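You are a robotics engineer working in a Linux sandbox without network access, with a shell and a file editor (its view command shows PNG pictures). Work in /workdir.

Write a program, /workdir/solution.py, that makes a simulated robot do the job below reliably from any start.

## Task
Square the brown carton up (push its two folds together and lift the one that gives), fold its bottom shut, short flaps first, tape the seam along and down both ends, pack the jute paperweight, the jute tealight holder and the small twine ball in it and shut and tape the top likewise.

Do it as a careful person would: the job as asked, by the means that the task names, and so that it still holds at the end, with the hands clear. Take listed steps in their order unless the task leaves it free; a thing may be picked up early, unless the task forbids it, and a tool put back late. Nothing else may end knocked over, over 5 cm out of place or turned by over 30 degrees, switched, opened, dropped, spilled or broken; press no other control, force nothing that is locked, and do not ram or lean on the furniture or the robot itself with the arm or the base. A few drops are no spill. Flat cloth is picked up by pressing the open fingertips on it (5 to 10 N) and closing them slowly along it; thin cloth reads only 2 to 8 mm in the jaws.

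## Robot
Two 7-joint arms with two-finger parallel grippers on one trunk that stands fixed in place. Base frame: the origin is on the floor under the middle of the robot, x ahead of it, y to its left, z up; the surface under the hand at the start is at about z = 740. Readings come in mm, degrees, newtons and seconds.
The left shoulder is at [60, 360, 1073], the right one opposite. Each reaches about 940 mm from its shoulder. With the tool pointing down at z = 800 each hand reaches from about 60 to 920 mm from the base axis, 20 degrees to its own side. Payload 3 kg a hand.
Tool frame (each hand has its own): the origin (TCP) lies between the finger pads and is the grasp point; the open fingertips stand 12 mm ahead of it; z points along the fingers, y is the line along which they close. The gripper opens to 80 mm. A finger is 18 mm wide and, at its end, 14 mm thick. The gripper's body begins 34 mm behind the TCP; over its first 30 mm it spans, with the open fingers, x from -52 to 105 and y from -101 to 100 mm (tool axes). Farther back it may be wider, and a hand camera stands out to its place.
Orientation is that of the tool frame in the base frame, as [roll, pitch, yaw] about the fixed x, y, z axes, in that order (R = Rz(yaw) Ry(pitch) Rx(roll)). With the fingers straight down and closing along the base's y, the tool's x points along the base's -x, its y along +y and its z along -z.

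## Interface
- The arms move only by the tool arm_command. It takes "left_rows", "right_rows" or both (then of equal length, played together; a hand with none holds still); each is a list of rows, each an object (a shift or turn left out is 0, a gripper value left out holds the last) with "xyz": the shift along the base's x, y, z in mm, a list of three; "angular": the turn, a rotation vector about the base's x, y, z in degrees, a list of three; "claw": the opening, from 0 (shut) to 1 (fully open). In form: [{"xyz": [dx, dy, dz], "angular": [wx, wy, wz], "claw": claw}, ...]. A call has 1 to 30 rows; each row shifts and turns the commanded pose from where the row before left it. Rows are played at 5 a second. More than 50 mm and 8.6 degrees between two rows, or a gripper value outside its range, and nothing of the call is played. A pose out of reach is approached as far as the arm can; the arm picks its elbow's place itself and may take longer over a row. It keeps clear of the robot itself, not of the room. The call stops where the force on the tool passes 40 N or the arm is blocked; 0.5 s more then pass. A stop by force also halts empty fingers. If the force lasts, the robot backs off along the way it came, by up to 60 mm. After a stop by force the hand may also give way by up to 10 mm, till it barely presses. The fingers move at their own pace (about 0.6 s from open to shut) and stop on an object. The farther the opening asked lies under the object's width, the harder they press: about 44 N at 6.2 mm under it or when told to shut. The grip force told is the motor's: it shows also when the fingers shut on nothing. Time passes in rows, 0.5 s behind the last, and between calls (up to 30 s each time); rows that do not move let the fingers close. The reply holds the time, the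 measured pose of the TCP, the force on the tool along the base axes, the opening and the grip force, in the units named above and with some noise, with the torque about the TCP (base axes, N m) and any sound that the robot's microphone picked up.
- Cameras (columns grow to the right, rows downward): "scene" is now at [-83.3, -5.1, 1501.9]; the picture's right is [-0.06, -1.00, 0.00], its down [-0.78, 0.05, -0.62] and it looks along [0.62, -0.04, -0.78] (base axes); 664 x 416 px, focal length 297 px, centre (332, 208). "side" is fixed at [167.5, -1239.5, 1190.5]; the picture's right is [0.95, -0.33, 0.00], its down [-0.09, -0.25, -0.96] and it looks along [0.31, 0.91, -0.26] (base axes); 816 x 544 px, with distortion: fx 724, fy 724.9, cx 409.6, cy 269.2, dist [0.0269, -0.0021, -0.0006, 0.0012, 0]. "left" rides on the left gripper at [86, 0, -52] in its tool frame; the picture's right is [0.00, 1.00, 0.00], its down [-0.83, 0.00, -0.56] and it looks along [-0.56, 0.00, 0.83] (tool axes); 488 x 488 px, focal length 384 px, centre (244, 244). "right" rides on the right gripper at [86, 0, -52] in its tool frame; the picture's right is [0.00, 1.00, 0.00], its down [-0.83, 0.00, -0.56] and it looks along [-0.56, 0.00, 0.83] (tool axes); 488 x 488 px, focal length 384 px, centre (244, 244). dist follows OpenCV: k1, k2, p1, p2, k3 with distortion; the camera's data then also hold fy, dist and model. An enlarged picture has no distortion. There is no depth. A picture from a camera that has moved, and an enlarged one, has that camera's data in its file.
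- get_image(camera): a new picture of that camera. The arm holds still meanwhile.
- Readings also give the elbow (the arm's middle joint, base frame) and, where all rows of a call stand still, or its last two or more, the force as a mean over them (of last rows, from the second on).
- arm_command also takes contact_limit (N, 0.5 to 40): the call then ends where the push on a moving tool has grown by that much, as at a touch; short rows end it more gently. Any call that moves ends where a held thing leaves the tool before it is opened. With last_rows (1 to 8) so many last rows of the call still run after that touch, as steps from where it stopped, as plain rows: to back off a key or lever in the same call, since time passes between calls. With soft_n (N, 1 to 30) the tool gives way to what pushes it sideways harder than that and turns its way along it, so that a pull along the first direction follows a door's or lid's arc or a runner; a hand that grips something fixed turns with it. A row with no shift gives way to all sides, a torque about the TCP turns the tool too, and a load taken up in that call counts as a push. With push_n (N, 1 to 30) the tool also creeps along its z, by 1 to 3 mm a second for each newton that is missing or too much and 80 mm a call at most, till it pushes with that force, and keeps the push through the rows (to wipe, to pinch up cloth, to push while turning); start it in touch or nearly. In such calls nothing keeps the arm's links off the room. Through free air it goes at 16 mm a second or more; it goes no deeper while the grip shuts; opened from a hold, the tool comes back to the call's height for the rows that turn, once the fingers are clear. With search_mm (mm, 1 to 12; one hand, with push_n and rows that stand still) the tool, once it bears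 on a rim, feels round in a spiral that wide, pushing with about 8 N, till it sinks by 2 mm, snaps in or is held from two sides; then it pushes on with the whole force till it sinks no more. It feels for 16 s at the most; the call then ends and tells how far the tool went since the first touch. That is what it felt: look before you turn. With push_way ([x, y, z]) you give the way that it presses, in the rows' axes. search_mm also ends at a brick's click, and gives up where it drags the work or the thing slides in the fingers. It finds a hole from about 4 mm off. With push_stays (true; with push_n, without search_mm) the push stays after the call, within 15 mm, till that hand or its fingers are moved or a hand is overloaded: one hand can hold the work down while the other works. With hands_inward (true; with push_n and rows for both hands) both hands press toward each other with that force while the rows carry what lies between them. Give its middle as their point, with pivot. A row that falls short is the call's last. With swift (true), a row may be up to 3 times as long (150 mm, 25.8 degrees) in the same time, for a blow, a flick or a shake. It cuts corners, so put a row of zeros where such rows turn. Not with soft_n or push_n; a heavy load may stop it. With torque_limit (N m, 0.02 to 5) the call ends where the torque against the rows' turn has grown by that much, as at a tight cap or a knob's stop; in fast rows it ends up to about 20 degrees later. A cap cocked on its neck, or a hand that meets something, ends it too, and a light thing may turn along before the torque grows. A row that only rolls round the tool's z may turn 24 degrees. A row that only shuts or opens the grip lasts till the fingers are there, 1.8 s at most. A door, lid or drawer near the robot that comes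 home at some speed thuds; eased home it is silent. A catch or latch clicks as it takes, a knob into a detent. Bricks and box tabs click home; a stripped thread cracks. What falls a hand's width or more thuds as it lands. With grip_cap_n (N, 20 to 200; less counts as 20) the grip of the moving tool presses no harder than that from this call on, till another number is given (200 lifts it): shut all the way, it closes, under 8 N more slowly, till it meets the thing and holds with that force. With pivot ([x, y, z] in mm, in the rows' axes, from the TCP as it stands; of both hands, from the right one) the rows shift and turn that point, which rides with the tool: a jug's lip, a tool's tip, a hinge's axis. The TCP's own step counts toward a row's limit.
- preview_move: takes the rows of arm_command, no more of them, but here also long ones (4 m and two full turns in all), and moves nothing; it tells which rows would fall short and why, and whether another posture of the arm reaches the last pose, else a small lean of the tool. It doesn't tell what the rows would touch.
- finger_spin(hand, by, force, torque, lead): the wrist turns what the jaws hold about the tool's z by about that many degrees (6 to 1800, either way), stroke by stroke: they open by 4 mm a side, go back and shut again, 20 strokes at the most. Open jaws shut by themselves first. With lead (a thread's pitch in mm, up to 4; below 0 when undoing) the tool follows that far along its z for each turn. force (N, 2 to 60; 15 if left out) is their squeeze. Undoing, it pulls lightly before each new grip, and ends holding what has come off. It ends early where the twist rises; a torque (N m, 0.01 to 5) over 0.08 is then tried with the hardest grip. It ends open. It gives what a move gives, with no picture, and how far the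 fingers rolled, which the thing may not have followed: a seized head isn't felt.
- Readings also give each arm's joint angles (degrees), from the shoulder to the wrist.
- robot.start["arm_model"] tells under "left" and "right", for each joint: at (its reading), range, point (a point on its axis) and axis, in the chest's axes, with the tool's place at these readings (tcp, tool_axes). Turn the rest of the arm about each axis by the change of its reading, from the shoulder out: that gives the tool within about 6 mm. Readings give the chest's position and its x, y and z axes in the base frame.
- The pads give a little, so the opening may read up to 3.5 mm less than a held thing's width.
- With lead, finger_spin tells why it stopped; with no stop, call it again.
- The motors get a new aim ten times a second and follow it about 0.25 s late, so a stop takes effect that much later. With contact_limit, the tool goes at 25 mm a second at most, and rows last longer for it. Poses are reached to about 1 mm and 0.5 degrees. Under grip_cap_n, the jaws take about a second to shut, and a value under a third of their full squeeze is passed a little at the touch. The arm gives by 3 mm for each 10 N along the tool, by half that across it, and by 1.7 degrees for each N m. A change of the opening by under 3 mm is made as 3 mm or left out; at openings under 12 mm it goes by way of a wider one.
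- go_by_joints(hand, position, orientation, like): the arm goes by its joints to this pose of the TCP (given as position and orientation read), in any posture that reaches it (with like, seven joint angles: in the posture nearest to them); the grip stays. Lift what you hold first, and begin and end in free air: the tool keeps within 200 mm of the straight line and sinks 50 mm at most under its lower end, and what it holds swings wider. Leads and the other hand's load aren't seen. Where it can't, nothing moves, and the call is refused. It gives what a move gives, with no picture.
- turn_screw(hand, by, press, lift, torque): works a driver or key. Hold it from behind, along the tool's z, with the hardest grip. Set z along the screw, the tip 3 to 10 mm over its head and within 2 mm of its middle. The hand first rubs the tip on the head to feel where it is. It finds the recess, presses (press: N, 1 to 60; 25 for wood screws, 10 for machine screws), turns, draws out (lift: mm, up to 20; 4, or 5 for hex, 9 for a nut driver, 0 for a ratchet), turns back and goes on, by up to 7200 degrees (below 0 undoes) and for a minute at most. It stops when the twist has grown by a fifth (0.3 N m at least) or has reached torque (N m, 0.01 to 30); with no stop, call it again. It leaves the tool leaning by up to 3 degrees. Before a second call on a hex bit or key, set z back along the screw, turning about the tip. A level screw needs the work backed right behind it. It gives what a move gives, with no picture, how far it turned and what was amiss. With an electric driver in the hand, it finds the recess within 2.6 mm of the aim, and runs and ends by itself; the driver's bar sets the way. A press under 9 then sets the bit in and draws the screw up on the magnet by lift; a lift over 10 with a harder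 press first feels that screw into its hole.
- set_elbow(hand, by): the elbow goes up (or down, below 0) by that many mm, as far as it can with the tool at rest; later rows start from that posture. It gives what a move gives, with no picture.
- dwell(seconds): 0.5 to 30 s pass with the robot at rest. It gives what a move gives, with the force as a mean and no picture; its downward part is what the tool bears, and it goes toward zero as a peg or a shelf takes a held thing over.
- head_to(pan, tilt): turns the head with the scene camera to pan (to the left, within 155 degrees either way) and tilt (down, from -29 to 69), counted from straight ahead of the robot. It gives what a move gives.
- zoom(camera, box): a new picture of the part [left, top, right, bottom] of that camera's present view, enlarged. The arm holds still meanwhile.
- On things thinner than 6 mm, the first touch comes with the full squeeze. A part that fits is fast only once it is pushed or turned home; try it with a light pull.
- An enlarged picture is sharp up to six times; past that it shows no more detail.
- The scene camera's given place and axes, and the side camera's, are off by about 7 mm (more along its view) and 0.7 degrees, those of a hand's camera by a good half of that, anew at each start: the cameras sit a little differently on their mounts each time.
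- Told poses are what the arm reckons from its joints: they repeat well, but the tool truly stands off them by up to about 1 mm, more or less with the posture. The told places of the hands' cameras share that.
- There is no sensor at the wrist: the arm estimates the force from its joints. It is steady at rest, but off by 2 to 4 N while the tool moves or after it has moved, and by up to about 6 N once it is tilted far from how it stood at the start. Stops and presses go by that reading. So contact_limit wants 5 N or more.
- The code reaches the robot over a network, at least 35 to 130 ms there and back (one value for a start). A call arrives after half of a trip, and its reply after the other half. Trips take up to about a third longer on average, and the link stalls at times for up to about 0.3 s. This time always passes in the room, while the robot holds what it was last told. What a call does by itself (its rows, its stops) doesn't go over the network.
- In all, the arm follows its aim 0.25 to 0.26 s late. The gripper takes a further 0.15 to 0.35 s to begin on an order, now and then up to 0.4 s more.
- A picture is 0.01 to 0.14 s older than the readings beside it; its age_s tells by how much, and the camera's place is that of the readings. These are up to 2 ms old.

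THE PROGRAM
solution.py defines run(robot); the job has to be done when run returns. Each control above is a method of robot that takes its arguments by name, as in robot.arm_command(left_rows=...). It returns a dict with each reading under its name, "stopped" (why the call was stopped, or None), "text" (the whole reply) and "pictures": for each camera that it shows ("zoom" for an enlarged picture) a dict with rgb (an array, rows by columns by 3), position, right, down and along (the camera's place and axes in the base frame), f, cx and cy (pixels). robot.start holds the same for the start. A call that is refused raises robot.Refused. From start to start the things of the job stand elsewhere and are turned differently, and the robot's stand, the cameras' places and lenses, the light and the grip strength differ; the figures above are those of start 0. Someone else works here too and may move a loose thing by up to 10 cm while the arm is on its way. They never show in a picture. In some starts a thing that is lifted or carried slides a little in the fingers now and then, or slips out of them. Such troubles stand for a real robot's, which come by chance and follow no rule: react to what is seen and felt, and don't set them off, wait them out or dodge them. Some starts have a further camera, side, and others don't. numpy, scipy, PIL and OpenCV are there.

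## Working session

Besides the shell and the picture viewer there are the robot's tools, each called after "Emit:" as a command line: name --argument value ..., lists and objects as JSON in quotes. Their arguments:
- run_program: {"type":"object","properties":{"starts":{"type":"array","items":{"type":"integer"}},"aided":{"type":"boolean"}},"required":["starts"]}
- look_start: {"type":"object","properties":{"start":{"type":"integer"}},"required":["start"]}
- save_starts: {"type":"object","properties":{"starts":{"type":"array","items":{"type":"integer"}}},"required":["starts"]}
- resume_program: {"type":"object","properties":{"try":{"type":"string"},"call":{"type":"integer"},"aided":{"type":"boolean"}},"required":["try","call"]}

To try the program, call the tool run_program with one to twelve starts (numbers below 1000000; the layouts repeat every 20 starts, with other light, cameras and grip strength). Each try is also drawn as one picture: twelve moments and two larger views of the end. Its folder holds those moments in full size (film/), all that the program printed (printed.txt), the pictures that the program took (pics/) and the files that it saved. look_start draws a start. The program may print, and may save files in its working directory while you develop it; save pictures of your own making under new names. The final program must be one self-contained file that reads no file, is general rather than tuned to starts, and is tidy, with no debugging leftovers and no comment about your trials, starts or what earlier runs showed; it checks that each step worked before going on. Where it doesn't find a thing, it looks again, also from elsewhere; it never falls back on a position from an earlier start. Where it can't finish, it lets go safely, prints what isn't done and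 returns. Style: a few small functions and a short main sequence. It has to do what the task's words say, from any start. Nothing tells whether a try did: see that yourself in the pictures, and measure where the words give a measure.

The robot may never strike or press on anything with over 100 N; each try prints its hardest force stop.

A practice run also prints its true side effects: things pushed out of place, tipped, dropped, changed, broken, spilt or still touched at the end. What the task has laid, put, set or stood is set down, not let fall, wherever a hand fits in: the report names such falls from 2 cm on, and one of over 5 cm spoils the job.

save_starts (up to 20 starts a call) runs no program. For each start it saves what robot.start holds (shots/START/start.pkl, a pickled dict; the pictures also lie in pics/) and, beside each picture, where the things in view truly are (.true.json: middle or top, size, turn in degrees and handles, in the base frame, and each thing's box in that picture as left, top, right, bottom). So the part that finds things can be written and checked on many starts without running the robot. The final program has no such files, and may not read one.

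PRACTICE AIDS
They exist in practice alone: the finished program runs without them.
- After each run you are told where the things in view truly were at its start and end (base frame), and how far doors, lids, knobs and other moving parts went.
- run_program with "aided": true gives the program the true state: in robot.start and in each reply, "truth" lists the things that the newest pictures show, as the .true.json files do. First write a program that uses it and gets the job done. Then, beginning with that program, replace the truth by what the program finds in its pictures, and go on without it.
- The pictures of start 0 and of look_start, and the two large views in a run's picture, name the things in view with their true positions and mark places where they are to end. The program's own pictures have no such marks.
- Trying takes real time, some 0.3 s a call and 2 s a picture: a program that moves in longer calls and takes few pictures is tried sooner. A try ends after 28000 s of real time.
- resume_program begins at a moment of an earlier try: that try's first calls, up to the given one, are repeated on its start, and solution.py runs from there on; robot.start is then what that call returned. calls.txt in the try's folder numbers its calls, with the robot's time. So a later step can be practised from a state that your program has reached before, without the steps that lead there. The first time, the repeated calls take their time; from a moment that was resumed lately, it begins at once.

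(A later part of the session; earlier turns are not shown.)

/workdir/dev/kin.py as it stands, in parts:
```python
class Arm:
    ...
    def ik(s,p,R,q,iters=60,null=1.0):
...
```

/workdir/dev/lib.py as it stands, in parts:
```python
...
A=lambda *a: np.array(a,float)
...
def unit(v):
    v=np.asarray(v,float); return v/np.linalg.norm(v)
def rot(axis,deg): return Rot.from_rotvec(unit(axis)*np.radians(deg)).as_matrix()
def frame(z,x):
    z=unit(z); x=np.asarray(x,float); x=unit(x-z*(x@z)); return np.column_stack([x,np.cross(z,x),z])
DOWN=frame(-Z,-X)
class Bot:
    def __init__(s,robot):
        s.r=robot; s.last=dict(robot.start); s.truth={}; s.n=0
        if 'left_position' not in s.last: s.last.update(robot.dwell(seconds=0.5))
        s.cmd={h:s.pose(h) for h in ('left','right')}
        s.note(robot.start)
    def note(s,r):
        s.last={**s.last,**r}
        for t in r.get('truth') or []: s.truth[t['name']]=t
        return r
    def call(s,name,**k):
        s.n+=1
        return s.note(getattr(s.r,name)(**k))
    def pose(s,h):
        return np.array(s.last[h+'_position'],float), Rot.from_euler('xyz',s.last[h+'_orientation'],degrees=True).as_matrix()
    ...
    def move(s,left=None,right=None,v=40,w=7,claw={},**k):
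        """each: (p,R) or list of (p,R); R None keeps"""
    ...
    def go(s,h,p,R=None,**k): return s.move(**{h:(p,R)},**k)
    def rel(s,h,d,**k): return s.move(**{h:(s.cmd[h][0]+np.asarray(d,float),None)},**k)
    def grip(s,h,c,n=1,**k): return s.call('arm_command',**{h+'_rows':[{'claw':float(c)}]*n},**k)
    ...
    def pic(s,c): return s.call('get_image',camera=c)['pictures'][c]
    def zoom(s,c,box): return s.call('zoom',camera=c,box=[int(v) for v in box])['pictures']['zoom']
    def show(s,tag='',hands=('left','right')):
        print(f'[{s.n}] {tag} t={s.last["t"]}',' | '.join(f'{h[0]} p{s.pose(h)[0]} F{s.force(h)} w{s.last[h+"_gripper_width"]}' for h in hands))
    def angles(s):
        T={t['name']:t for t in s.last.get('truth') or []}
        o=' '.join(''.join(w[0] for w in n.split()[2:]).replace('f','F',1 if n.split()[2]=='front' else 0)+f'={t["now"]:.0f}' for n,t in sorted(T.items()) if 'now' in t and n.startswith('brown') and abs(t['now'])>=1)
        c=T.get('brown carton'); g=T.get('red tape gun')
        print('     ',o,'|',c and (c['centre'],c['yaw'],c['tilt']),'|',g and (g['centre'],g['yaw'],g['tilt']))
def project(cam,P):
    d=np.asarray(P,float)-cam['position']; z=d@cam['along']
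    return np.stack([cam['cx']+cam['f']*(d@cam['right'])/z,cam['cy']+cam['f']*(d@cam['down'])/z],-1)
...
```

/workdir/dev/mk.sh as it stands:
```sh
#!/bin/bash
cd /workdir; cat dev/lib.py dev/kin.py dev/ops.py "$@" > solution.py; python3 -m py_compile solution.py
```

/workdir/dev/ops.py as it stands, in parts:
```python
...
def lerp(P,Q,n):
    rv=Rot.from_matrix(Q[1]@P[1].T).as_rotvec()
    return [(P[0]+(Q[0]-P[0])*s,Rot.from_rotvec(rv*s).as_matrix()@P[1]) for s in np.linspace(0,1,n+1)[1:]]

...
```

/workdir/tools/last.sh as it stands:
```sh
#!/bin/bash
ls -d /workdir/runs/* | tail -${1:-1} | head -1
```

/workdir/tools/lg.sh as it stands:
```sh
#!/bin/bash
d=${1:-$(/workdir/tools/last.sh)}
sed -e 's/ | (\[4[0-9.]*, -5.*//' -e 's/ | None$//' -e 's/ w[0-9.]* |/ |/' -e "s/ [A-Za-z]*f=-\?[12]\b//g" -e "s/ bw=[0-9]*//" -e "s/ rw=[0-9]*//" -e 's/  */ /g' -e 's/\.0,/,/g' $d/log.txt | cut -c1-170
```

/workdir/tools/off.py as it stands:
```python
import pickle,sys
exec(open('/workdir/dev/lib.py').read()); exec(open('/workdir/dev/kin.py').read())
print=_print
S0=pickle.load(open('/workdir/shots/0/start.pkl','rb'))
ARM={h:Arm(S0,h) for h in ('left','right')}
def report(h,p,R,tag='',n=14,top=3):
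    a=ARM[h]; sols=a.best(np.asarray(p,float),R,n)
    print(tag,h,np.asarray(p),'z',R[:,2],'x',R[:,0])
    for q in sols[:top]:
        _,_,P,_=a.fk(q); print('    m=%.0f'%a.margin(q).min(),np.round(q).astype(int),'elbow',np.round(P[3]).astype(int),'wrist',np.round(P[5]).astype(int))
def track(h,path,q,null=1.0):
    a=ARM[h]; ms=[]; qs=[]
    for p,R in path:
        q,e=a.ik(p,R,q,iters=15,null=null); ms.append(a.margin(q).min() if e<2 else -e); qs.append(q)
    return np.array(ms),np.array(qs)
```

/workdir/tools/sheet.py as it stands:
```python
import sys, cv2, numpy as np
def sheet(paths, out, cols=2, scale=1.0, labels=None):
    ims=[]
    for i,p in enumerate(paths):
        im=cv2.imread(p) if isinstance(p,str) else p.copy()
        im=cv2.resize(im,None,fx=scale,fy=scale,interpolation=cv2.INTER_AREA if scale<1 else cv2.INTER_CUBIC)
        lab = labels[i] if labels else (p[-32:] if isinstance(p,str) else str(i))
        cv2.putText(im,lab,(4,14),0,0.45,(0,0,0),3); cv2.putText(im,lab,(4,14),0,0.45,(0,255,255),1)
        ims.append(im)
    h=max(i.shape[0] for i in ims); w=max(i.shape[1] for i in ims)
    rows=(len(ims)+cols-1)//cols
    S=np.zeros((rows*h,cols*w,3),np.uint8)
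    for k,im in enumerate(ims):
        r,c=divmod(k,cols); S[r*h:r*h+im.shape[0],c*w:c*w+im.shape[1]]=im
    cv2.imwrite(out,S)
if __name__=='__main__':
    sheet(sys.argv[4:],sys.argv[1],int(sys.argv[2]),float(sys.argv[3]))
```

View /workdir/view/a.png

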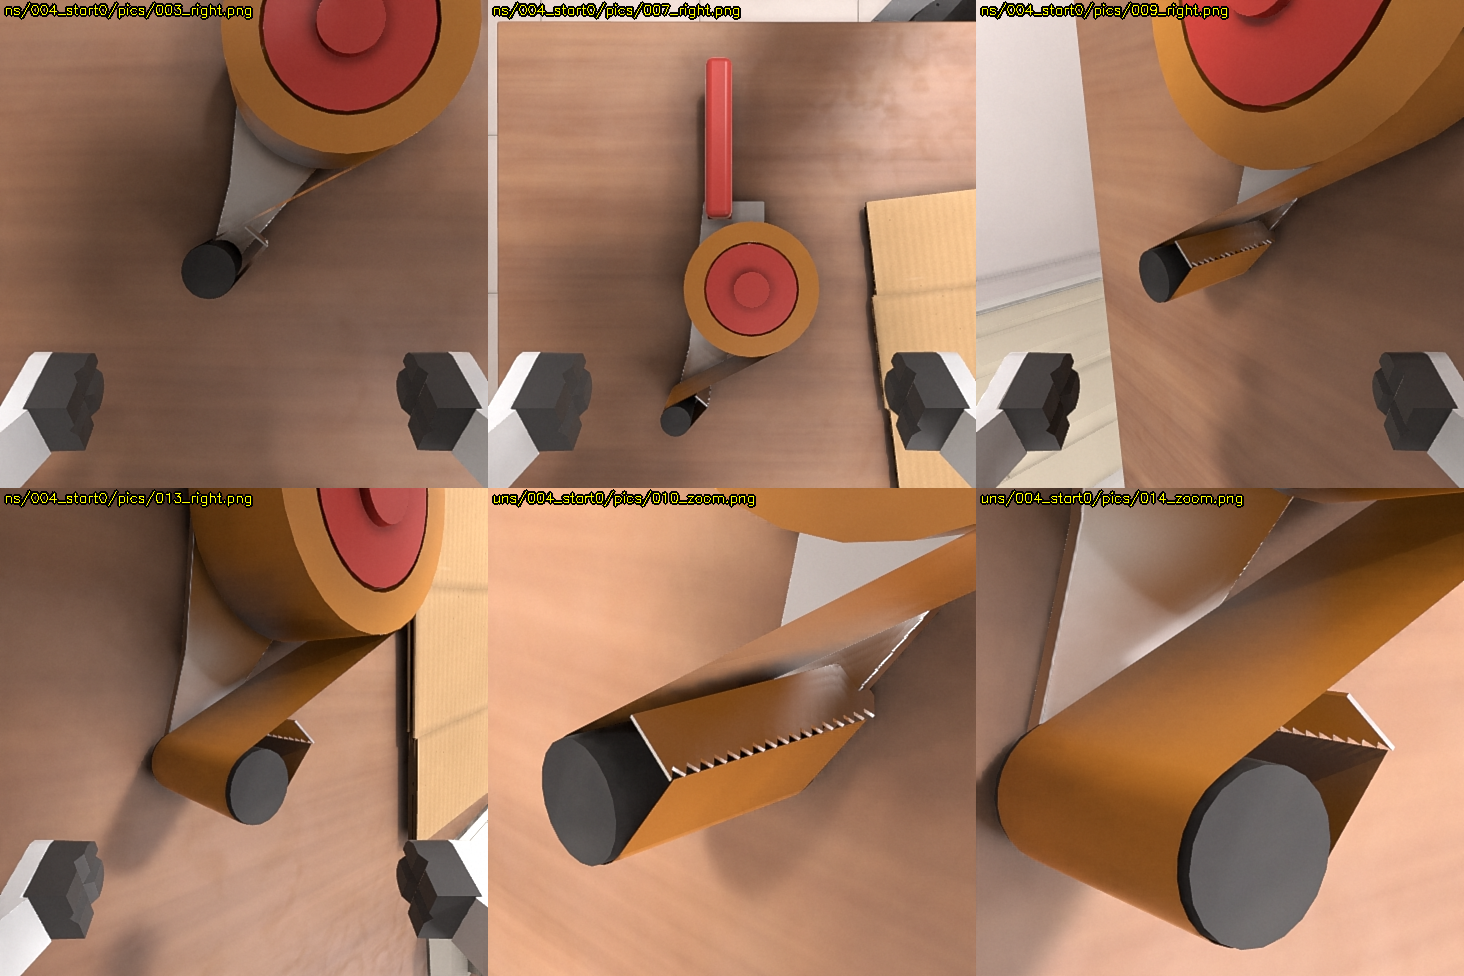

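```bash
cd /workdir && cat >> dev/ops.py <<'E'
def gun_grip(gamma,cam=1,xg=-184,zg=3):
    """TCP and tool axes in the gun's frame (origin: middle of the roller)"""
    g=np.radians(gamma); return A(xg,33,zg),frame(A(np.sin(g),0,-np.cos(g)),cam*X)
def gun_pose(C,U,u,h,beta,G,v=0):
    """hand pose that puts the roller's middle at (u,h) from C, handle beta over the way of travel (-U)"""
    t=np.radians(beta); x=U*np.cos(t)-Z*np.sin(t); y=U*np.sin(t)+Z*np.cos(t)
    Rg=np.column_stack([x,y,np.cross(x,y)])
    return C+U*u+Z*h+np.cross(Z,U)*v+Rg@G[0],Rg@G[1]
E
cat > /tmp/scan.py <<'E'
exec(open('/workdir/tools/off.py').read()); exec(open('/workdir/dev/ops.py').read())
a=ARM['right']
W=[(133,-45,95),(133,0,95),(120,13,90),(60,13,85),(0,13,70),(-60,13,55),(-120,13,40),(-133,0,30),(-133,-50,30),(-133,-50,60),(-133,-50,90)]
for x,y in ((420,-140),(420,-220),(500,-200),(620,-220)):
 for psi in (0,25):
  for gam,cam in ((0,-1),(0,1),(28,1),(28,-1)):
    out=[]
    for z in (845,927):
      U=rot(Z,psi)@-Y; C=A(x,y,z); G=gun_grip(gam,cam); path=[gun_pose(C,U,*w,G) for w in W]
      best=(-99,None)
      for q in a.best(*path[0],n=10)[:3]:
        ms,qs=track('right',[p for i in range(len(path)-1) for p in lerp(path[i],path[i+1],2)],q)
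        if ms.min()>best[0]: best=(ms.min(),qs)
      out.append('%4.0f %s'%(best[0],None if best[1] is None else (np.round(best[1][0]).astype(int).tolist(),int(best[1][:,6].min()),int(best[1][:,6].max()))))
    print(x,y,'psi',psi,'gam',gam,cam,' | '.join(out))
E
python3 /tmp/scan.py | sed 's/, /,/g'
```

```text
420 -140 psi 0 gam 0 -1  -99 None |  -99 None
420 -140 psi 0 gam 0 1  -99 None |  -99 None
420 -140 psi 0 gam 28 1  -99 None |  -99 None
420 -140 psi 0 gam 28 -1  -99 None |  -99 None
420 -140 psi 25 gam 0 -1  -99 None |  -56 ([-3,-31,2,168,146,52,28],19,114)
420 -140 psi 25 gam 0 1  -86 ([116,89,-73,172,-163,81,-88],-191,-82) |  -99 None
420 -140 psi 25 gam 28 1  -99 None |    0 ([54,-42,-53,172,3,-20,-34],-41,65)
420 -140 psi 25 gam 28 -1    9 ([70,-68,-91,156,-141,17,-108],-107,-30) |   12 ([61,-54,-74,154,-123,5,-109],-111,-48)
420 -220 psi 0 gam 0 -1  -99 None |  -99 None
420 -220 psi 0 gam 0 1  -99 None |  -99 None
420 -220 psi 0 gam 28 1  -99 None |  -99 None
420 -220 psi 0 gam 28 -1    1 ([34,-64,-77,172,-148,21,-89],-98,-34) |  -99 None
420 -220 psi 25 gam 0 -1  -99 None |  -71 ([20,-35,-38,164,126,45,24],6,108)
420 -220 psi 25 gam 0 1  -99 None |  -99 None
420 -220 psi 25 gam 28 1  -10 ([28,-25,-37,159,115,23,-141],-146,-64) |    4 ([50,-54,-79,160,-83,-2,21],17,105)
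420 -220 psi 25 gam 28 -1    3 ([61,-65,-96,153,-128,4,-127],-127,-27) |    6 ([51,-43,-79,150,-115,-13,-120],-119,-48)
500 -200 psi 0 gam 0 -1  -56 ([-67,-68,93,169,-164,58,68],-77,72) |  -99 None
500 -200 psi 0 gam 0 1  -99 None |  -99 None
500 -200 psi 0 gam 28 1  -99 None |  -99 None
500 -200 psi 0 gam 28 -1   13 ([57,-58,-80,160,-149,29,-79],-104,-37) |   17 ([44,-49,-60,157,-131,17,-81],-111,-54)
500 -200 psi 25 gam 0 -1  -99 None |  -99 None
500 -200 psi 25 gam 0 1  -67 ([91,96,-76,159,-164,93,-84],-198,-79) |  -99 None
500 -200 psi 25 gam 28 1    4 ([13,-7,-17,146,120,31,-136],-151,-72) |    2 ([8,-17,-10,146,104,25,-117],-128,-79)
500 -200 psi 25 gam 28 -1    7 ([79,-67,-98,140,-130,9,-122],-122,-27) |   19 ([72,-50,-88,141,-107,-1,-128],-133,-48)
620 -220 psi 0 gam 0 -1  -94 ([-97,50,84,147,164,52,-38],-148,-35) |  -99 None
620 -220 psi 0 gam 0 1  -99 None |  -99 None
620 -220 psi 0 gam 28 1  -99 None |  -99 None
620 -220 psi 0 gam 28 -1   18 ([81,-59,-92,139,-146,29,-84],-110,-30) |   34 ([-106,49,98,137,-130,22,-89],-124,-41)
620 -220 psi 25 gam 0 -1  -97 ([-69,29,60,129,132,48,11],-141,14) |  -99 None
620 -220 psi 25 gam 0 1  -69 ([-85,94,87,115,157,5,113],38,114) |  -99 None
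620 -220 psi 25 gam 28 1  -99 None |   14 ([-18,3,14,124,100,28,-112],-143,-83)
620 -220 psi 25 gam 28 -1  -11 ([-50,16,48,123,111,22,47],5,85) |   16 ([-61,6,59,124,98,24,67],53,78)
```

```bash
cd /workdir && cat > /tmp/scan.py <<'E'
exec(open('/workdir/tools/off.py').read()); exec(open('/workdir/dev/ops.py').read())
a=ARM['right']
W=[(133,-45,95),(133,0,95),(120,13,90),(0,13,85),(-120,13,70),(-150,-20,60),(-150,-25,110)]
for gam in (28,45,60,80):
 for psi in (0,25,45,65):
  for cam in (1,-1):
    out=[]
    for x,y in ((420,-140),(420,-220),(600,-220)):
     for z in (845,927):
      U=rot(Z,psi)@-Y; C=A(x,y,z); G=gun_grip(gam,cam,xg=-184 if gam<30 else -282); path=[gun_pose(C,U,*w,G) for w in W]
      best=(-99,0,0)
      for q7 in (-150,-45,60):
        q,e=a.ik(*path[0],np.r_[0,0,0,125,60,50,q7],iters=80)
        if e>1: continue
        ms,qs=track('right',[p for i in range(len(path)-1) for p in lerp(path[i],path[i+1],2)],q)
        if ms.min()>best[0]: best=(ms.min(),qs[:,5].min(),qs[:,6].mean())
      out.append('%3.0f/%3.0f'%best[:2])
    print('gam',gam,'psi',psi,'cam',cam,' '.join(out),'q7 %.0f'%best[2])
E
python3 /tmp/scan.py
```

```text
gam 28 psi 0 cam 1 -99/  0 -99/  0 -99/  0 -85/-33  -7/-33 -48/-33 q7 -95
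gam 28 psi 0 cam -1 -99/  0 -99/  0 -34/-33 -80/-33  -4/-33 -45/-33 q7 73
gam 28 psi 25 cam 1   9/-24   4/-29   0/-12   4/-23 -52/ 11  23/  2 q7 -110
gam 28 psi 25 cam -1   3/-21   5/-28   2/-12   7/-21 -78/  8  20/ -0 q7 66
gam 28 psi 45 cam 1   4/  6   7/ -6 -52/  8   0/ -5   7/ 20  22/ 12 q7 -119
gam 28 psi 45 cam -1   5/  3   9/ -7 -33/  6   2/ -7   6/ 19  20/ 10 q7 60
gam 28 psi 65 cam 1 -46/ 18   2/  5 -99/  0 -99/  0   7/ 35   9/ 28 q7 -120
gam 28 psi 65 cam -1 -36/ 17   2/  4 -99/  0 -99/  0   8/ 33  10/ 23 q7 59
gam 45 psi 0 cam 1   1/ -4   9/ 14  -7/ -3   6/ 17  27/ -6  34/  8 q7 -11
gam 45 psi 0 cam -1 -99/  0   9/ 23   2/ 13   9/ 25  27/ -6  34/  9 q7 -131
gam 45 psi 25 cam 1   9/ -2  12/ 19   3/ 14   8/ 27  26/ -2  31/ 11 q7 -32
gam 45 psi 25 cam -1  12/  6  13/ 22   4/ 19   9/ 32 -99/  0  33/ 21 q7 -152
gam 45 psi 45 cam 1   8/ 13  12/ 26 -40/ 23   4/ 33  20/  3  21/ 15 q7 -62
gam 45 psi 45 cam -1  10/ 20  15/ 32 -16/ 32   6/ 42  12/ 28  13/ 41 q7 -171
gam 45 psi 65 cam 1 -26/ 27   5/ 36 -99/  0 -78/ 43   6/ 11   9/ 29 q7 -84
gam 45 psi 65 cam -1 -89/ 47   8/ 43 -99/  0 -19/ 53   6/ 11  10/ 36 q7 95
gam 60 psi 0 cam 1   9/ 18  18/ 33   6/ 24  14/ 38  35/ 18  40/ 30 q7 7
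gam 60 psi 0 cam -1   8/ 19  17/ 31   7/ 24  14/ 36  33/ 13  39/ 26 q7 -146
gam 60 psi 25 cam 1  14/ 29  20/ 41   9/ 33  17/ 45  33/ 21  40/ 33 q7 -15
gam 60 psi 25 cam -1  13/ 25  19/ 37   9/ 36  16/ 46 -99/  0 -99/  0 q7 0
gam 60 psi 45 cam 1  13/ 31  21/ 43   4/ 37  13/ 48  21/ 20  28/ 32 q7 -40
gam 60 psi 45 cam -1  15/ 38  22/ 48   6/ 49  15/ 58  14/ 50  14/ 60 q7 -173
gam 60 psi 65 cam 1   5/ 39  14/ 48 -99/  0   5/ 55   6/ 23  13/ 35 q7 -68
gam 60 psi 65 cam -1   7/ 48  14/ 58 -41/ 59   8/ 68   7/ 35   8/ 70 q7 95
gam 80 psi 0 cam 1  20/ 47  31/ 59  18/ 51  27/ 62  47/ 45  53/ 56 q7 16
gam 80 psi 0 cam -1  20/ 36  29/ 49  16/ 42  25/ 55  23/ 44  26/ 54 q7 -162
gam 80 psi 25 cam 1  25/ 53  34/ 65  21/ 55  30/ 67  48/ 50  57/ 62 q7 -8
gam 80 psi 25 cam -1  24/ 46  32/ 58  21/ 55  30/ 66   2/ 50   6/ 62 q7 -170
gam 80 psi 45 cam 1  25/ 53  35/ 65  16/ 56  26/ 68  36/ 47  44/ 59 q7 -28
gam 80 psi 45 cam -1  26/ 58  28/ 69  18/ 65  23/ 76  13/ 72  12/ 83 q7 -175
gam 80 psi 65 cam 1  17/ 54  27/ 67   7/ 59  18/ 71  14/ 39  23/ 51 q7 -50
gam 80 psi 65 cam -1 -99/  0 -68/ 78 -99/  0  10/ 85   9/ 70   8/ 79 q7 100
```

```bash
cd /workdir
cat > dev/e14.py <<'E'
def run(robot):
    b=Bot(robot)
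    def gun():
        g=[t for t in b.last['truth'] if 'gun' in t['name']]
        print('    gun',g and {k:v for k,v in g[0].items() if k in('centre','yaw','tilt','handles')},'T',b.last['right_wrist_torque'],b.last['right_gripper_force'])
    O=A(623.5,-617,769); p=O+A(-280,33,0)
    b.move(right=[(p+Z*100,DOWN)],claw={'right':.6}); b.go('right',p,v=20); b.call('dwell',seconds=.5); b.show('',['right']); gun()
    b.grip('right',0); b.show('',['right']); gun()
    piv=O+A(12,33,-29); 
    for a in (5,15,30):
        b.go('right',piv+rot(Y,a)@(p-piv),v=15); b.call('dwell',seconds=.5); b.show(a,['right']); gun()
    b.pic('side')
    b.grip('right',0,n=3,grip_cap_n=20); b.show('cap',['right']); gun()
    for a in (45,60,75,85):
        b.go('right',piv+rot(Y,a)@(p-piv),v=15); b.call('dwell',seconds=.5); b.show(a,['right']); gun()
    b.rel('right',Z*30); b.call('dwell',seconds=2); b.show('air',['right']); gun()
    b.pic('side'); b.pic('right')
E
dev/mk.sh dev/e14.py
```

```text
(no output)
```

Emit:
resume_program --try "020_start0" --call 101 --aided true

```text
start 0: the program ran to its end; ended at 277 s after 24 calls; force stops 0; side effects: carton back bottom is still touched; carton front bottom is still touched; tape gun is still touched; picture: runs/021_start0/film.png
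truly, at the start (base frame, mm): brown carton middle [547.0, -151.0, 742.0], turned -83.0 degrees; jute paperweight middle [496.0, 182.0, 765.0], turned 20.0 degrees; brown carton inside top [503.0, -156.0, 828.0], turned -83.0 degrees; jute tealight holder middle [530.0, 88.0, 769.0], turned 20.0 degrees; small twine ball middle [462.0, 276.0, 770.0], turned 20.0 degrees; brown carton back bottom flap middle [474.0, -330.0, 752.0], turned to 0.0 degrees (shut 90.0, open 0.0); brown carton back wall middle [568.0, -319.0, 752.0], turned to 178.0 degrees (shut 90.0, open 0.0); brown carton right bottom flap middle [482.0, -365.0, 745.0], turned to -0.0 degrees (shut 90.0, open 0.0); brown carton right wall middle [572.0, -354.0, 745.0], turned to 2.0 degrees (shut 90.0, open 0.0); project board middle [496.0, 182.0, 744.0], turned 20.0 degrees; brown carton front bottom flap middle [454.0, -162.0, 742.0], turned to 0.0 degrees (shut 90.0, open 0.0); brown carton back top flap middle [661.0, -308.0, 752.0], turned to 0.0 degrees (shut 90.0, open 0.0); brown carton left bottom flap middle [454.0, -126.0, 749.0], turned to 0.0 degrees (shut 90.0, open 0.0); brown carton left wall middle [543.0, -116.0, 749.0], turned to 2.0 degrees (shut 90.0, open 0.0); brown carton right top flap middle [661.0, -343.0, 745.0], turned to -0.0 degrees (shut 90.0, open 0.0); brown carton front top flap middle [640.0, -139.0, 742.0], turned to 0.0 degrees (shut 90.0, open 0.0)
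truly, at the end (base frame, mm): brown carton middle [453.0, -186.0, 876.0], turned -91.0 degrees; jute paperweight middle [496.0, 182.0, 765.0], turned 20.0 degrees; brown carton inside top [540.0, -188.0, 921.0], turned -91.0 degrees; jute tealight holder middle [530.0, 87.0, 769.0], turned 20.0 degrees; small twine ball middle [462.0, 276.0, 770.0], turned 20.0 degrees; brown carton left bottom flap middle [540.0, -112.0, 923.0], turned to 89.7 degrees (shut 90.0, open 0.0); brown carton front bottom flap middle [496.0, -187.0, 927.0], turned to 90.0 degrees (shut 90.0, open 0.0); brown carton back bottom flap middle [583.0, -195.0, 927.0], turned to 89.9 degrees (shut 90.0, open 0.0); brown carton left wall middle [543.0, -69.0, 876.0], turned to 88.0 degrees (shut 90.0, open 0.0); brown carton back wall middle [626.0, -196.0, 876.0], turned to 92.0 degrees (shut 90.0, open 0.0); brown carton right bottom flap middle [539.0, -270.0, 923.0], turned to 89.7 degrees (shut 90.0, open 0.0); red tape gun middle [681.0, -567.0, 925.0], turned 0.0 degrees; brown carton right wall middle [537.0, -313.0, 876.0], turned to 88.0 degrees (shut 90.0, open 0.0); brown carton left top flap middle [543.0, -69.0, 787.0], turned to 0.0 degrees (shut 90.0, open 0.0); brown carton front top flap middle [454.0, -186.0, 783.0], turned to 1.1 degrees (shut 90.0, open 0.0); brown carton back top flap middle [625.0, -196.0, 783.0], turned to 1.5 degrees (shut 90.0, open 0.0)
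truly, parts that move: brown carton back bottom flap turns from 90 (shut) to 0 (open) degrees: 0 at the start, -1.3 to 89.9 on the way, 89.9 at the end; brown carton back wall turns from 90 (shut) to 0 (open) degrees: 178 at the start, 90.9 to 178 on the way, 92 at the end; brown carton right bottom flap turns from 90 (shut) to 0 (open) degrees: -0 at the start, -0 to 92.6 on the way, 89.7 at the end; brown carton right wall turns from 90 (shut) to 0 (open) degrees: 2 at the start, 2 to 89.1 on the way, 88 at the end; brown carton front bottom flap turns from 90 (shut) to 0 (open) degrees: 0 at the start, -1.5 to 90 on the way, 90 at the end; brown carton back top flap turns from 90 (shut) to 0 (open) degrees: 0 at the start, 0 to 1.7 on the way, 1.5 at the end; brown carton left bottom flap turns from 90 (shut) to 0 (open) degrees: 0 at the start, 0 to 92.7 on the way, 89.7 at the end; brown carton left wall turns from 90 (shut) to 0 (open) degrees: 2 at the start, 2 to 89.1 on the way, 88 at the end
```

```bash
cd /workdir && tools/lg.sh; python3 tools/sheet.py view/a.png 3 0.62 $(ls $(tools/last.sh)/pics/*.png | tail -3); tail -1 $(tools/last.sh)/calls.txt
```

```text
[3] t=251.6 r p[ 343.2 -583.6 768.8] F[-0.3 -0.4 1.1] w48.2
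 gun {'centre': [483, -567, 769.0], 'yaw': 0, 'tilt': 0, 'handles': [[390, -584, 769.0]]} T [0, -0.06, -0.09] 0.0
[4] t=253.2 r p[ 343. -583.7 768.9] F[-0.2 -0.9 0.5] w22.0
 gun {'centre': [483, -566, 769.0], 'yaw': 0, 'tilt': 0, 'handles': [[390, -584, 769.0]]} T [0.08, 0.35, -0.25] 43.6
[6] 5 t=255.3 r p[ 346.2 -584. 793.3] F[ 0. 0.5 -5.2] w22.0
 gun {'centre': [486, -567, 781.0], 'yaw': 0, 'tilt': 5, 'handles': [[393, -584, 789.0]]} T [-0.18, 0.56, -0.19] 44.0
[8] 15 t=258.0 r p[ 360.3 -584.1 843.5] F[-0.7 0.7 -4.1] w22.0
 gun {'centre': [495, -567, 807.0], 'yaw': 0, 'tilt': 15, 'handles': [[405, -584, 831.0]]} T [-0.05, 0.47, -0.18] 43.8
[10] 30 t=260.8 r p[ 396.7 -584. 911.8] F[-0.2 -0.5 -4.1] w22.0
 gun {'centre': [516, -567, 840.0], 'yaw': 0, 'tilt': 31, 'handles': [[436, -584, 888.0]]} T [0.05, 0.39, -0.24] 44.0
[12] cap t=262.1 r p[ 396.8 -583.5 912.3] F[-0.5 -1. -1.5] w22.0
 gun {'centre': [516, -567, 840.0], 'yaw': 0, 'tilt': 31, 'handles': [[436, -584, 888.0]]} T [-0.29, 0.01, -0.24] 22.5
[14] 45 t=264.9 r p[ 449. -583.9 968.1] F[-1.3 1.1 -0.8] w22.0
 gun {'centre': [546, -567, 866.0], 'yaw': 0, 'tilt': 46, 'handles': [[482, -584, 933.0]]} T [-0.04, 0.11, -0.11] 22.4
[16] 60 t=267.8 r p[ 513.5 -584.2 1007.2] F[-1.8 1. -3.9] w22.0
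 gun {'centre': [582, -567, 882.0], 'yaw': 0, 'tilt': 61, 'handles': [[537, -584, 964.0]]} T [0.01, 0.08, -0.25] 21.9
[18] 75 t=270.6 r p[ 587.1 -584. 1029.8] F[-1.1 0.6 -4.3] w22.0
 gun {'centre': [636, -567, 893.0], 'yaw': 0, 'tilt': 70, 'handles': [[604, -584, 981.0]]} T [-0.17, 0.16, -0.21] 22.0
[20] 85 t=273.0 r p[ 638.1 -583.4 1033.1] F[-0.9 1.5 -4.8] w22.0
 gun {'centre': [684, -566, 896.0], 'yaw': 0, 'tilt': 71, 'handles': [[654, -584, 984.0]]} T [-0.19, 0.27, -0.06] 22.2
[22] air t=276.4 r p[ 637.7 -583.4 1063.5] F[ 0.3 1.1 -4.1] w22.0
 gun {'centre': [681, -567, 925.0], 'yaw': 0, 'tilt': 73, 'handles': [[653, -584, 1014.0]]} T [-0.15, 0.45, -0.16] 21.6
125 276.5 s get_image
```

View /workdir/view/a.png

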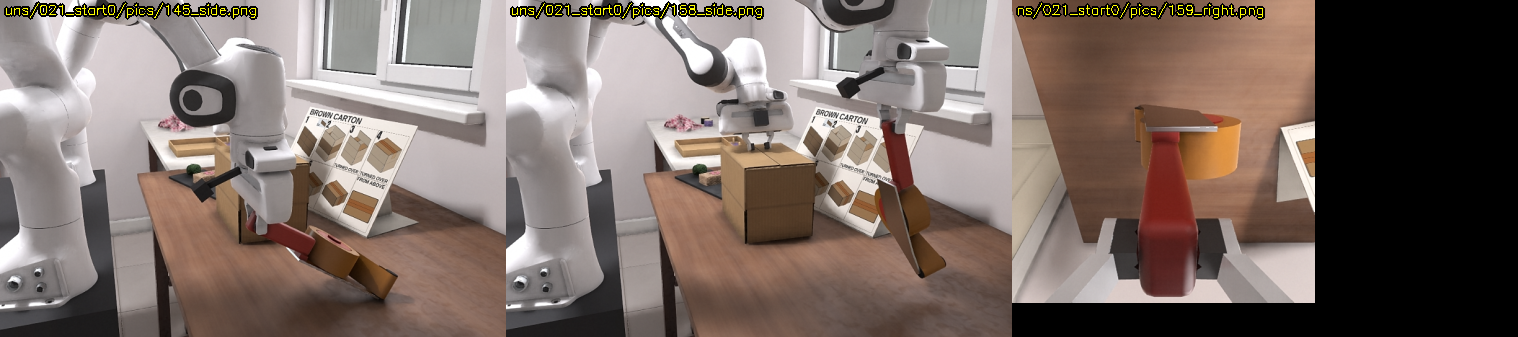

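```bash
cd /workdir
cat >> dev/ops.py <<'E'
def true_grip(b):
    g=b.truth['red tape gun']; p,R=b.pose('right'); y=R[:,1]
    x=unit(np.array(g['centre'])-np.array(g['handles'][0])-17*y); x=unit(x-y*(x@y)); Rg=np.column_stack([x,y,np.cross(x,y)])
    O=np.array(g['centre'])-Rg@A(-140.5,50,0); G=(Rg.T@(p-O),Rg.T@R)
    print('   grip',G[0],'gamma %.1f'%np.degrees(np.arctan2(G[1][0,2],-G[1][2,2])),'roller',O); return G
def look_at(b,cam,P,half=60):
    c=b.cams[cam]; u,v=project(c,P); return b.zoom(cam,[u-half*1.3,v-half,u+half*1.3,v+half])
E
python3 - <<'E'
s=open('/workdir/dev/lib.py').read()
s=s.replace("s.truth={}; s.n=0","s.truth={}; s.n=0; s.cams={}")
s=s.replace("        for t in r.get('truth') or []","        s.cams.update({k:v for k,v in (r.get('pictures') or {}).items() if k!='zoom'})\n        for t in r.get('truth') or []")
open('/workdir/dev/lib.py','w').write(s)
E
cat > dev/e15.py <<'E'
def run(robot):
    b=Bot(robot)
    U=rot(Z,-91)@X; V=np.cross(Z,U); C=A(540,-191,927)
    b.go('right',A(560,-560,1150),rot(Y,-15)@DOWN); b.call('dwell',seconds=1); true_grip(b)
    b.grip('right',0,n=2,grip_cap_n=200); b.go('right',A(540,-500,1210),DOWN); G=true_grip(b)
    p=b.cmd['right'][0]
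    b.move(right=[(p,rot(Z,a)@DOWN) for a in (60,120,180)]); print(b.last['right_joint angles']); G=true_grip(b)
    b.pic('side')
    def to(u,h,beta,v=8,look=False):
        b.move(right=gun_pose(C,U,u,h,beta,G),v=v); b.show((u,h,beta)); 
        g=true_grip(b); print('   T',b.last['right_wrist_torque']); b.angles()
        if look: look_at(b,'side',C+U*u+Z*h)
    to(170,-40,92,30,True); to(128,-40,92,5,True); to(128,-20,92,5,True); to(128,0,92,5,True)
    to(128,9,92,4); to(120,11,92,4,True); to(90,11,90,8,True); to(45,11,90,8,True); b.pic('right')
E
dev/mk.sh dev/e15.py
```

```text
(no output)
```

Emit:
resume_program --try "021_start0" --call 125 --aided true

```text
start 0: the program ran to its end; ended at 302 s after 22 calls; force stops 0; side effects: carton back bottom is still touched; carton front bottom is still touched; tape gun is still touched; picture: runs/022_start0/film.png
truly, at the start (base frame, mm): brown carton middle [547.0, -151.0, 742.0], turned -83.0 degrees; jute paperweight middle [496.0, 182.0, 765.0], turned 20.0 degrees; brown carton inside top [503.0, -156.0, 828.0], turned -83.0 degrees; jute tealight holder middle [530.0, 88.0, 769.0], turned 20.0 degrees; small twine ball middle [462.0, 276.0, 770.0], turned 20.0 degrees; brown carton back bottom flap middle [474.0, -330.0, 752.0], turned to 0.0 degrees (shut 90.0, open 0.0); brown carton back wall middle [568.0, -319.0, 752.0], turned to 178.0 degrees (shut 90.0, open 0.0); brown carton right bottom flap middle [482.0, -365.0, 745.0], turned to -0.0 degrees (shut 90.0, open 0.0); brown carton right wall middle [572.0, -354.0, 745.0], turned to 2.0 degrees (shut 90.0, open 0.0); project board middle [496.0, 182.0, 744.0], turned 20.0 degrees; brown carton front bottom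 flap middle [454.0, -162.0, 742.0], turned to 0.0 degrees (shut 90.0, open 0.0); brown carton back top flap middle [661.0, -308.0, 752.0], turned to 0.0 degrees (shut 90.0, open 0.0); brown carton left bottom flap middle [454.0, -126.0, 749.0], turned to 0.0 degrees (shut 90.0, open 0.0); brown carton left wall middle [543.0, -116.0, 749.0], turned to 2.0 degrees (shut 90.0, open 0.0); brown carton right top flap middle [661.0, -343.0, 745.0], turned to -0.0 degrees (shut 90.0, open 0.0); brown carton front top flap middle [640.0, -139.0, 742.0], turned to 0.0 degrees (shut 90.0, open 0.0)
truly, at the end (base frame, mm): brown carton middle [454.0, -186.0, 876.0], turned -91.0 degrees; jute paperweight middle [496.0, 182.0, 765.0], turned 20.0 degrees; brown carton inside top [541.0, -188.0, 921.0], turned -91.0 degrees; jute tealight holder middle [530.0, 87.0, 769.0], turned 20.0 degrees; small twine ball middle [462.0, 276.0, 770.0], turned 20.0 degrees; brown carton left bottom flap middle [541.0, -112.0, 923.0], turned to 90.0 degrees (shut 90.0, open 0.0); brown carton front bottom flap middle [497.0, -187.0, 927.0], turned to 90.3 degrees (shut 90.0, open 0.0); brown carton back bottom flap middle [584.0, -195.0, 927.0], turned to 90.3 degrees (shut 90.0, open 0.0); brown carton left wall middle [543.0, -69.0, 876.0], turned to 88.1 degrees (shut 90.0, open 0.0); brown carton back wall middle [627.0, -195.0, 876.0], turned to 91.9 degrees (shut 90.0, open 0.0); brown carton right bottom flap middle [540.0, -270.0, 923.0], turned to 90.0 degrees (shut 90.0, open 0.0); red tape gun middle [538.0, -285.0, 1082.0], turned -100.0 degrees; brown carton right wall middle [538.0, -313.0, 876.0], turned to 88.1 degrees (shut 90.0, open 0.0); brown carton left top flap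 middle [543.0, -69.0, 787.0], turned to 0.0 degrees (shut 90.0, open 0.0); brown carton front top flap middle [454.0, -186.0, 783.0], turned to 0.5 degrees (shut 90.0, open 0.0); brown carton back top flap middle [626.0, -195.0, 783.0], turned to 2.1 degrees (shut 90.0, open 0.0)
truly, parts that move: brown carton back bottom flap turns from 90 (shut) to 0 (open) degrees: 0 at the start, 0 to 90.3 on the way, 90.3 at the end; brown carton back wall turns from 90 (shut) to 0 (open) degrees: 178 at the start, 91.9 to 178 on the way, 91.9 at the end; brown carton right bottom flap turns from 90 (shut) to 0 (open) degrees: -0 at the start, -0 to 90 on the way, 90 at the end; brown carton right wall turns from 90 (shut) to 0 (open) degrees: 2 at the start, 2 to 88.1 on the way, 88.1 at the end; brown carton front bottom flap turns from 90 (shut) to 0 (open) degrees: 0 at the start, 0 to 90.3 on the way, 90.3 at the end; brown carton back top flap turns from 90 (shut) to 0 (open) degrees: 0 at the start, 0 to 2.1 on the way, 2.1 at the end; brown carton left bottom flap turns from 90 (shut) to 0 (open) degrees: 0 at the start, 0 to 90 on the way, 90 at the end; brown carton left wall turns from 90 (shut) to 0 (open) degrees: 2 at the start, 2 to 88.1 on the way, 88.1 at the end
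```

```bash
cd /workdir && tools/lg.sh; python3 tools/sheet.py view/a.png 4 0.55 $(ls $(tools/last.sh)/pics/*.png | tail -8); tail -1 $(tools/last.sh)/calls.txt
```

```text
 grip [-288. 33. 0.6] gamma 87.4 roller [ 648.7 -592.7 876.3]
 grip [-288.3 33.2 1.7] gamma 87.0 roller [ 557.2 -533. 922.8]
[-7.1, -11, -8.2, 110.2, -1.9, 81.1, -194.9]
 grip [-288.5 32.5 0.4] gamma 87.3 roller [ 525.5 -468.5 922.5]
[7] (170, -40, 92) t=289.5 l p[ 538.3 -150.9 943.2] F[ 0. -1.1 6.2] | r p[ 536.4 -403.7 1173.7] F[-0.1 -1.5 -3.4] w22.0
 grip [-288.7 33. 1.1] gamma 87.4 roller [ 535.3 -361.6 886.1]
 T [0.2, -0.08, -0.14]
 bbf=90 Fbf=90 lbf=90 lw=88 rbf=90 | ([452, -186, 876.0], -91, 90) | ([536, -416, 1025.0], 104, 90)
[9] (128, -40, 92) t=291.9 l p[ 538.3 -150.9 943.2] F[-0.4 -0.1 6.8] | r p[ 537.4 -362.1 1174.9] F[-1. -4.3 -3.4] w22.0
 grip [-288.3 32.8 1.1] gamma 87.4 roller [ 536.4 -326.8 886.9]
 T [-0.41, 0.01, -0.29]
 bbf=90 Fbf=90 lbf=90 lw=88 rbf=90 | ([452, -186, 876.0], -91, 90) | ([537, -378, 1027.0], 134, 90)
[11] (128, -20, 92) t=293.4 l p[ 538.3 -150.9 943.2] F[-0.4 -0.3 6.7] | r p[ 537.6 -362. 1194.4] F[-0.3 -2.8 -4.9] w22.0
 grip [-287.7 31.2 0.9] gamma 87.4 roller [ 536.4 -327.3 907.1]
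 T [-0.65, 0.04, -0.36]
 bbf=90 Fbf=90 lbf=90 lw=88 rbf=90 | ([452, -186, 876.0], -91, 90) | ([537, -379, 1047.0], 132, 90)
[13] (128, 0, 92) t=294.9 l p[ 538.3 -150.9 943.2] F[-0.4 -0.1 6.8] | r p[ 537. -362.1 1214.2] F[-0.7 -1.8 -5.8] w22.0
 grip [-288.5 32.3 0.5] gamma 87.4 roller [ 535.4 -326.3 926.1]
 T [-0.55, 0.03, -0.2]
 bbf=90 Fbf=90 lbf=90 lw=88 rbf=90 | ([452, -186, 876.0], -91, 90) | ([536, -378, 1066.0], 133, 90)
[15] (128, 9, 92) t=296.2 l p[ 538.3 -150.9 943.2] F[-0.2 -0.3 6.6] | r p[ 536.9 -361.2 1223.1] F[-0.7 -0.6 -4.7] w22.0
 grip [-288.1 31.8 -0. ] gamma 88.0 roller [ 537.9 -320.9 936. ]
 T [-0.05, -0.12, -0.2]
 bbf=90 Fbf=90 lbf=90 lw=88 rbf=90 | ([452, -186, 876.0], -91, 90) | ([537, -375, 1075.0], 105, 90)
[16] (120, 11, 92) t=297.4 l p[ 538.4 -150.9 942.8] F[ 0.1 -0.7 6.2] | r p[ 537.6 -353.9 1226.7] F[ 0. -3.4 -3. ] w22.0
 grip [-288. 31.8 0.9] gamma 87.3 roller [ 536.5 -318. 939.2]
 T [-0.62, -0.12, -0.2]
 bbf=90 Fbf=90 lbf=90 lw=88 rbf=90 | ([452, -186, 876.0], -91, 90) | ([537, -370, 1079.0], 119, 90)
[18] (90, 11, 90) t=299.7 l p[ 538.4 -151. 942.8] F[0. 0.9 6.1] | r p[ 537.8 -312.7 1229.7] F[ 0.4 -2. 3.1] w22.0
 grip [-288.1 32.2 1.6] gamma 87.1 roller [ 538. -279.5 941.7]
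 T [0.23, -0.07, -0.2]
 bbf=90 Fbf=90 lbf=90 lw=88 rbf=90 | ([454, -186, 876.0], -91, 90) | ([538, -330, 1082.0], -91, 90)
[20] (45, 11, 90) t=301.6 l p[ 538.6 -151. 942.7] F[0.3 0.2 6.4] | r p[ 538. -267.7 1229.5] F[ 0.1 -2.7 4.3] w22.0
 grip [-287.9 32.2 0.8] gamma 87.7 roller [ 540.4 -234.5 941.7]
 T [0.06, -0.02, -0.13]
 bbf=90 Fbf=90 lbf=90 lw=88 rbf=90 | ([454, -186, 876.0], -91, 90) | ([539, -285, 1082.0], -102, 90)
147 301.7 s get_image
```

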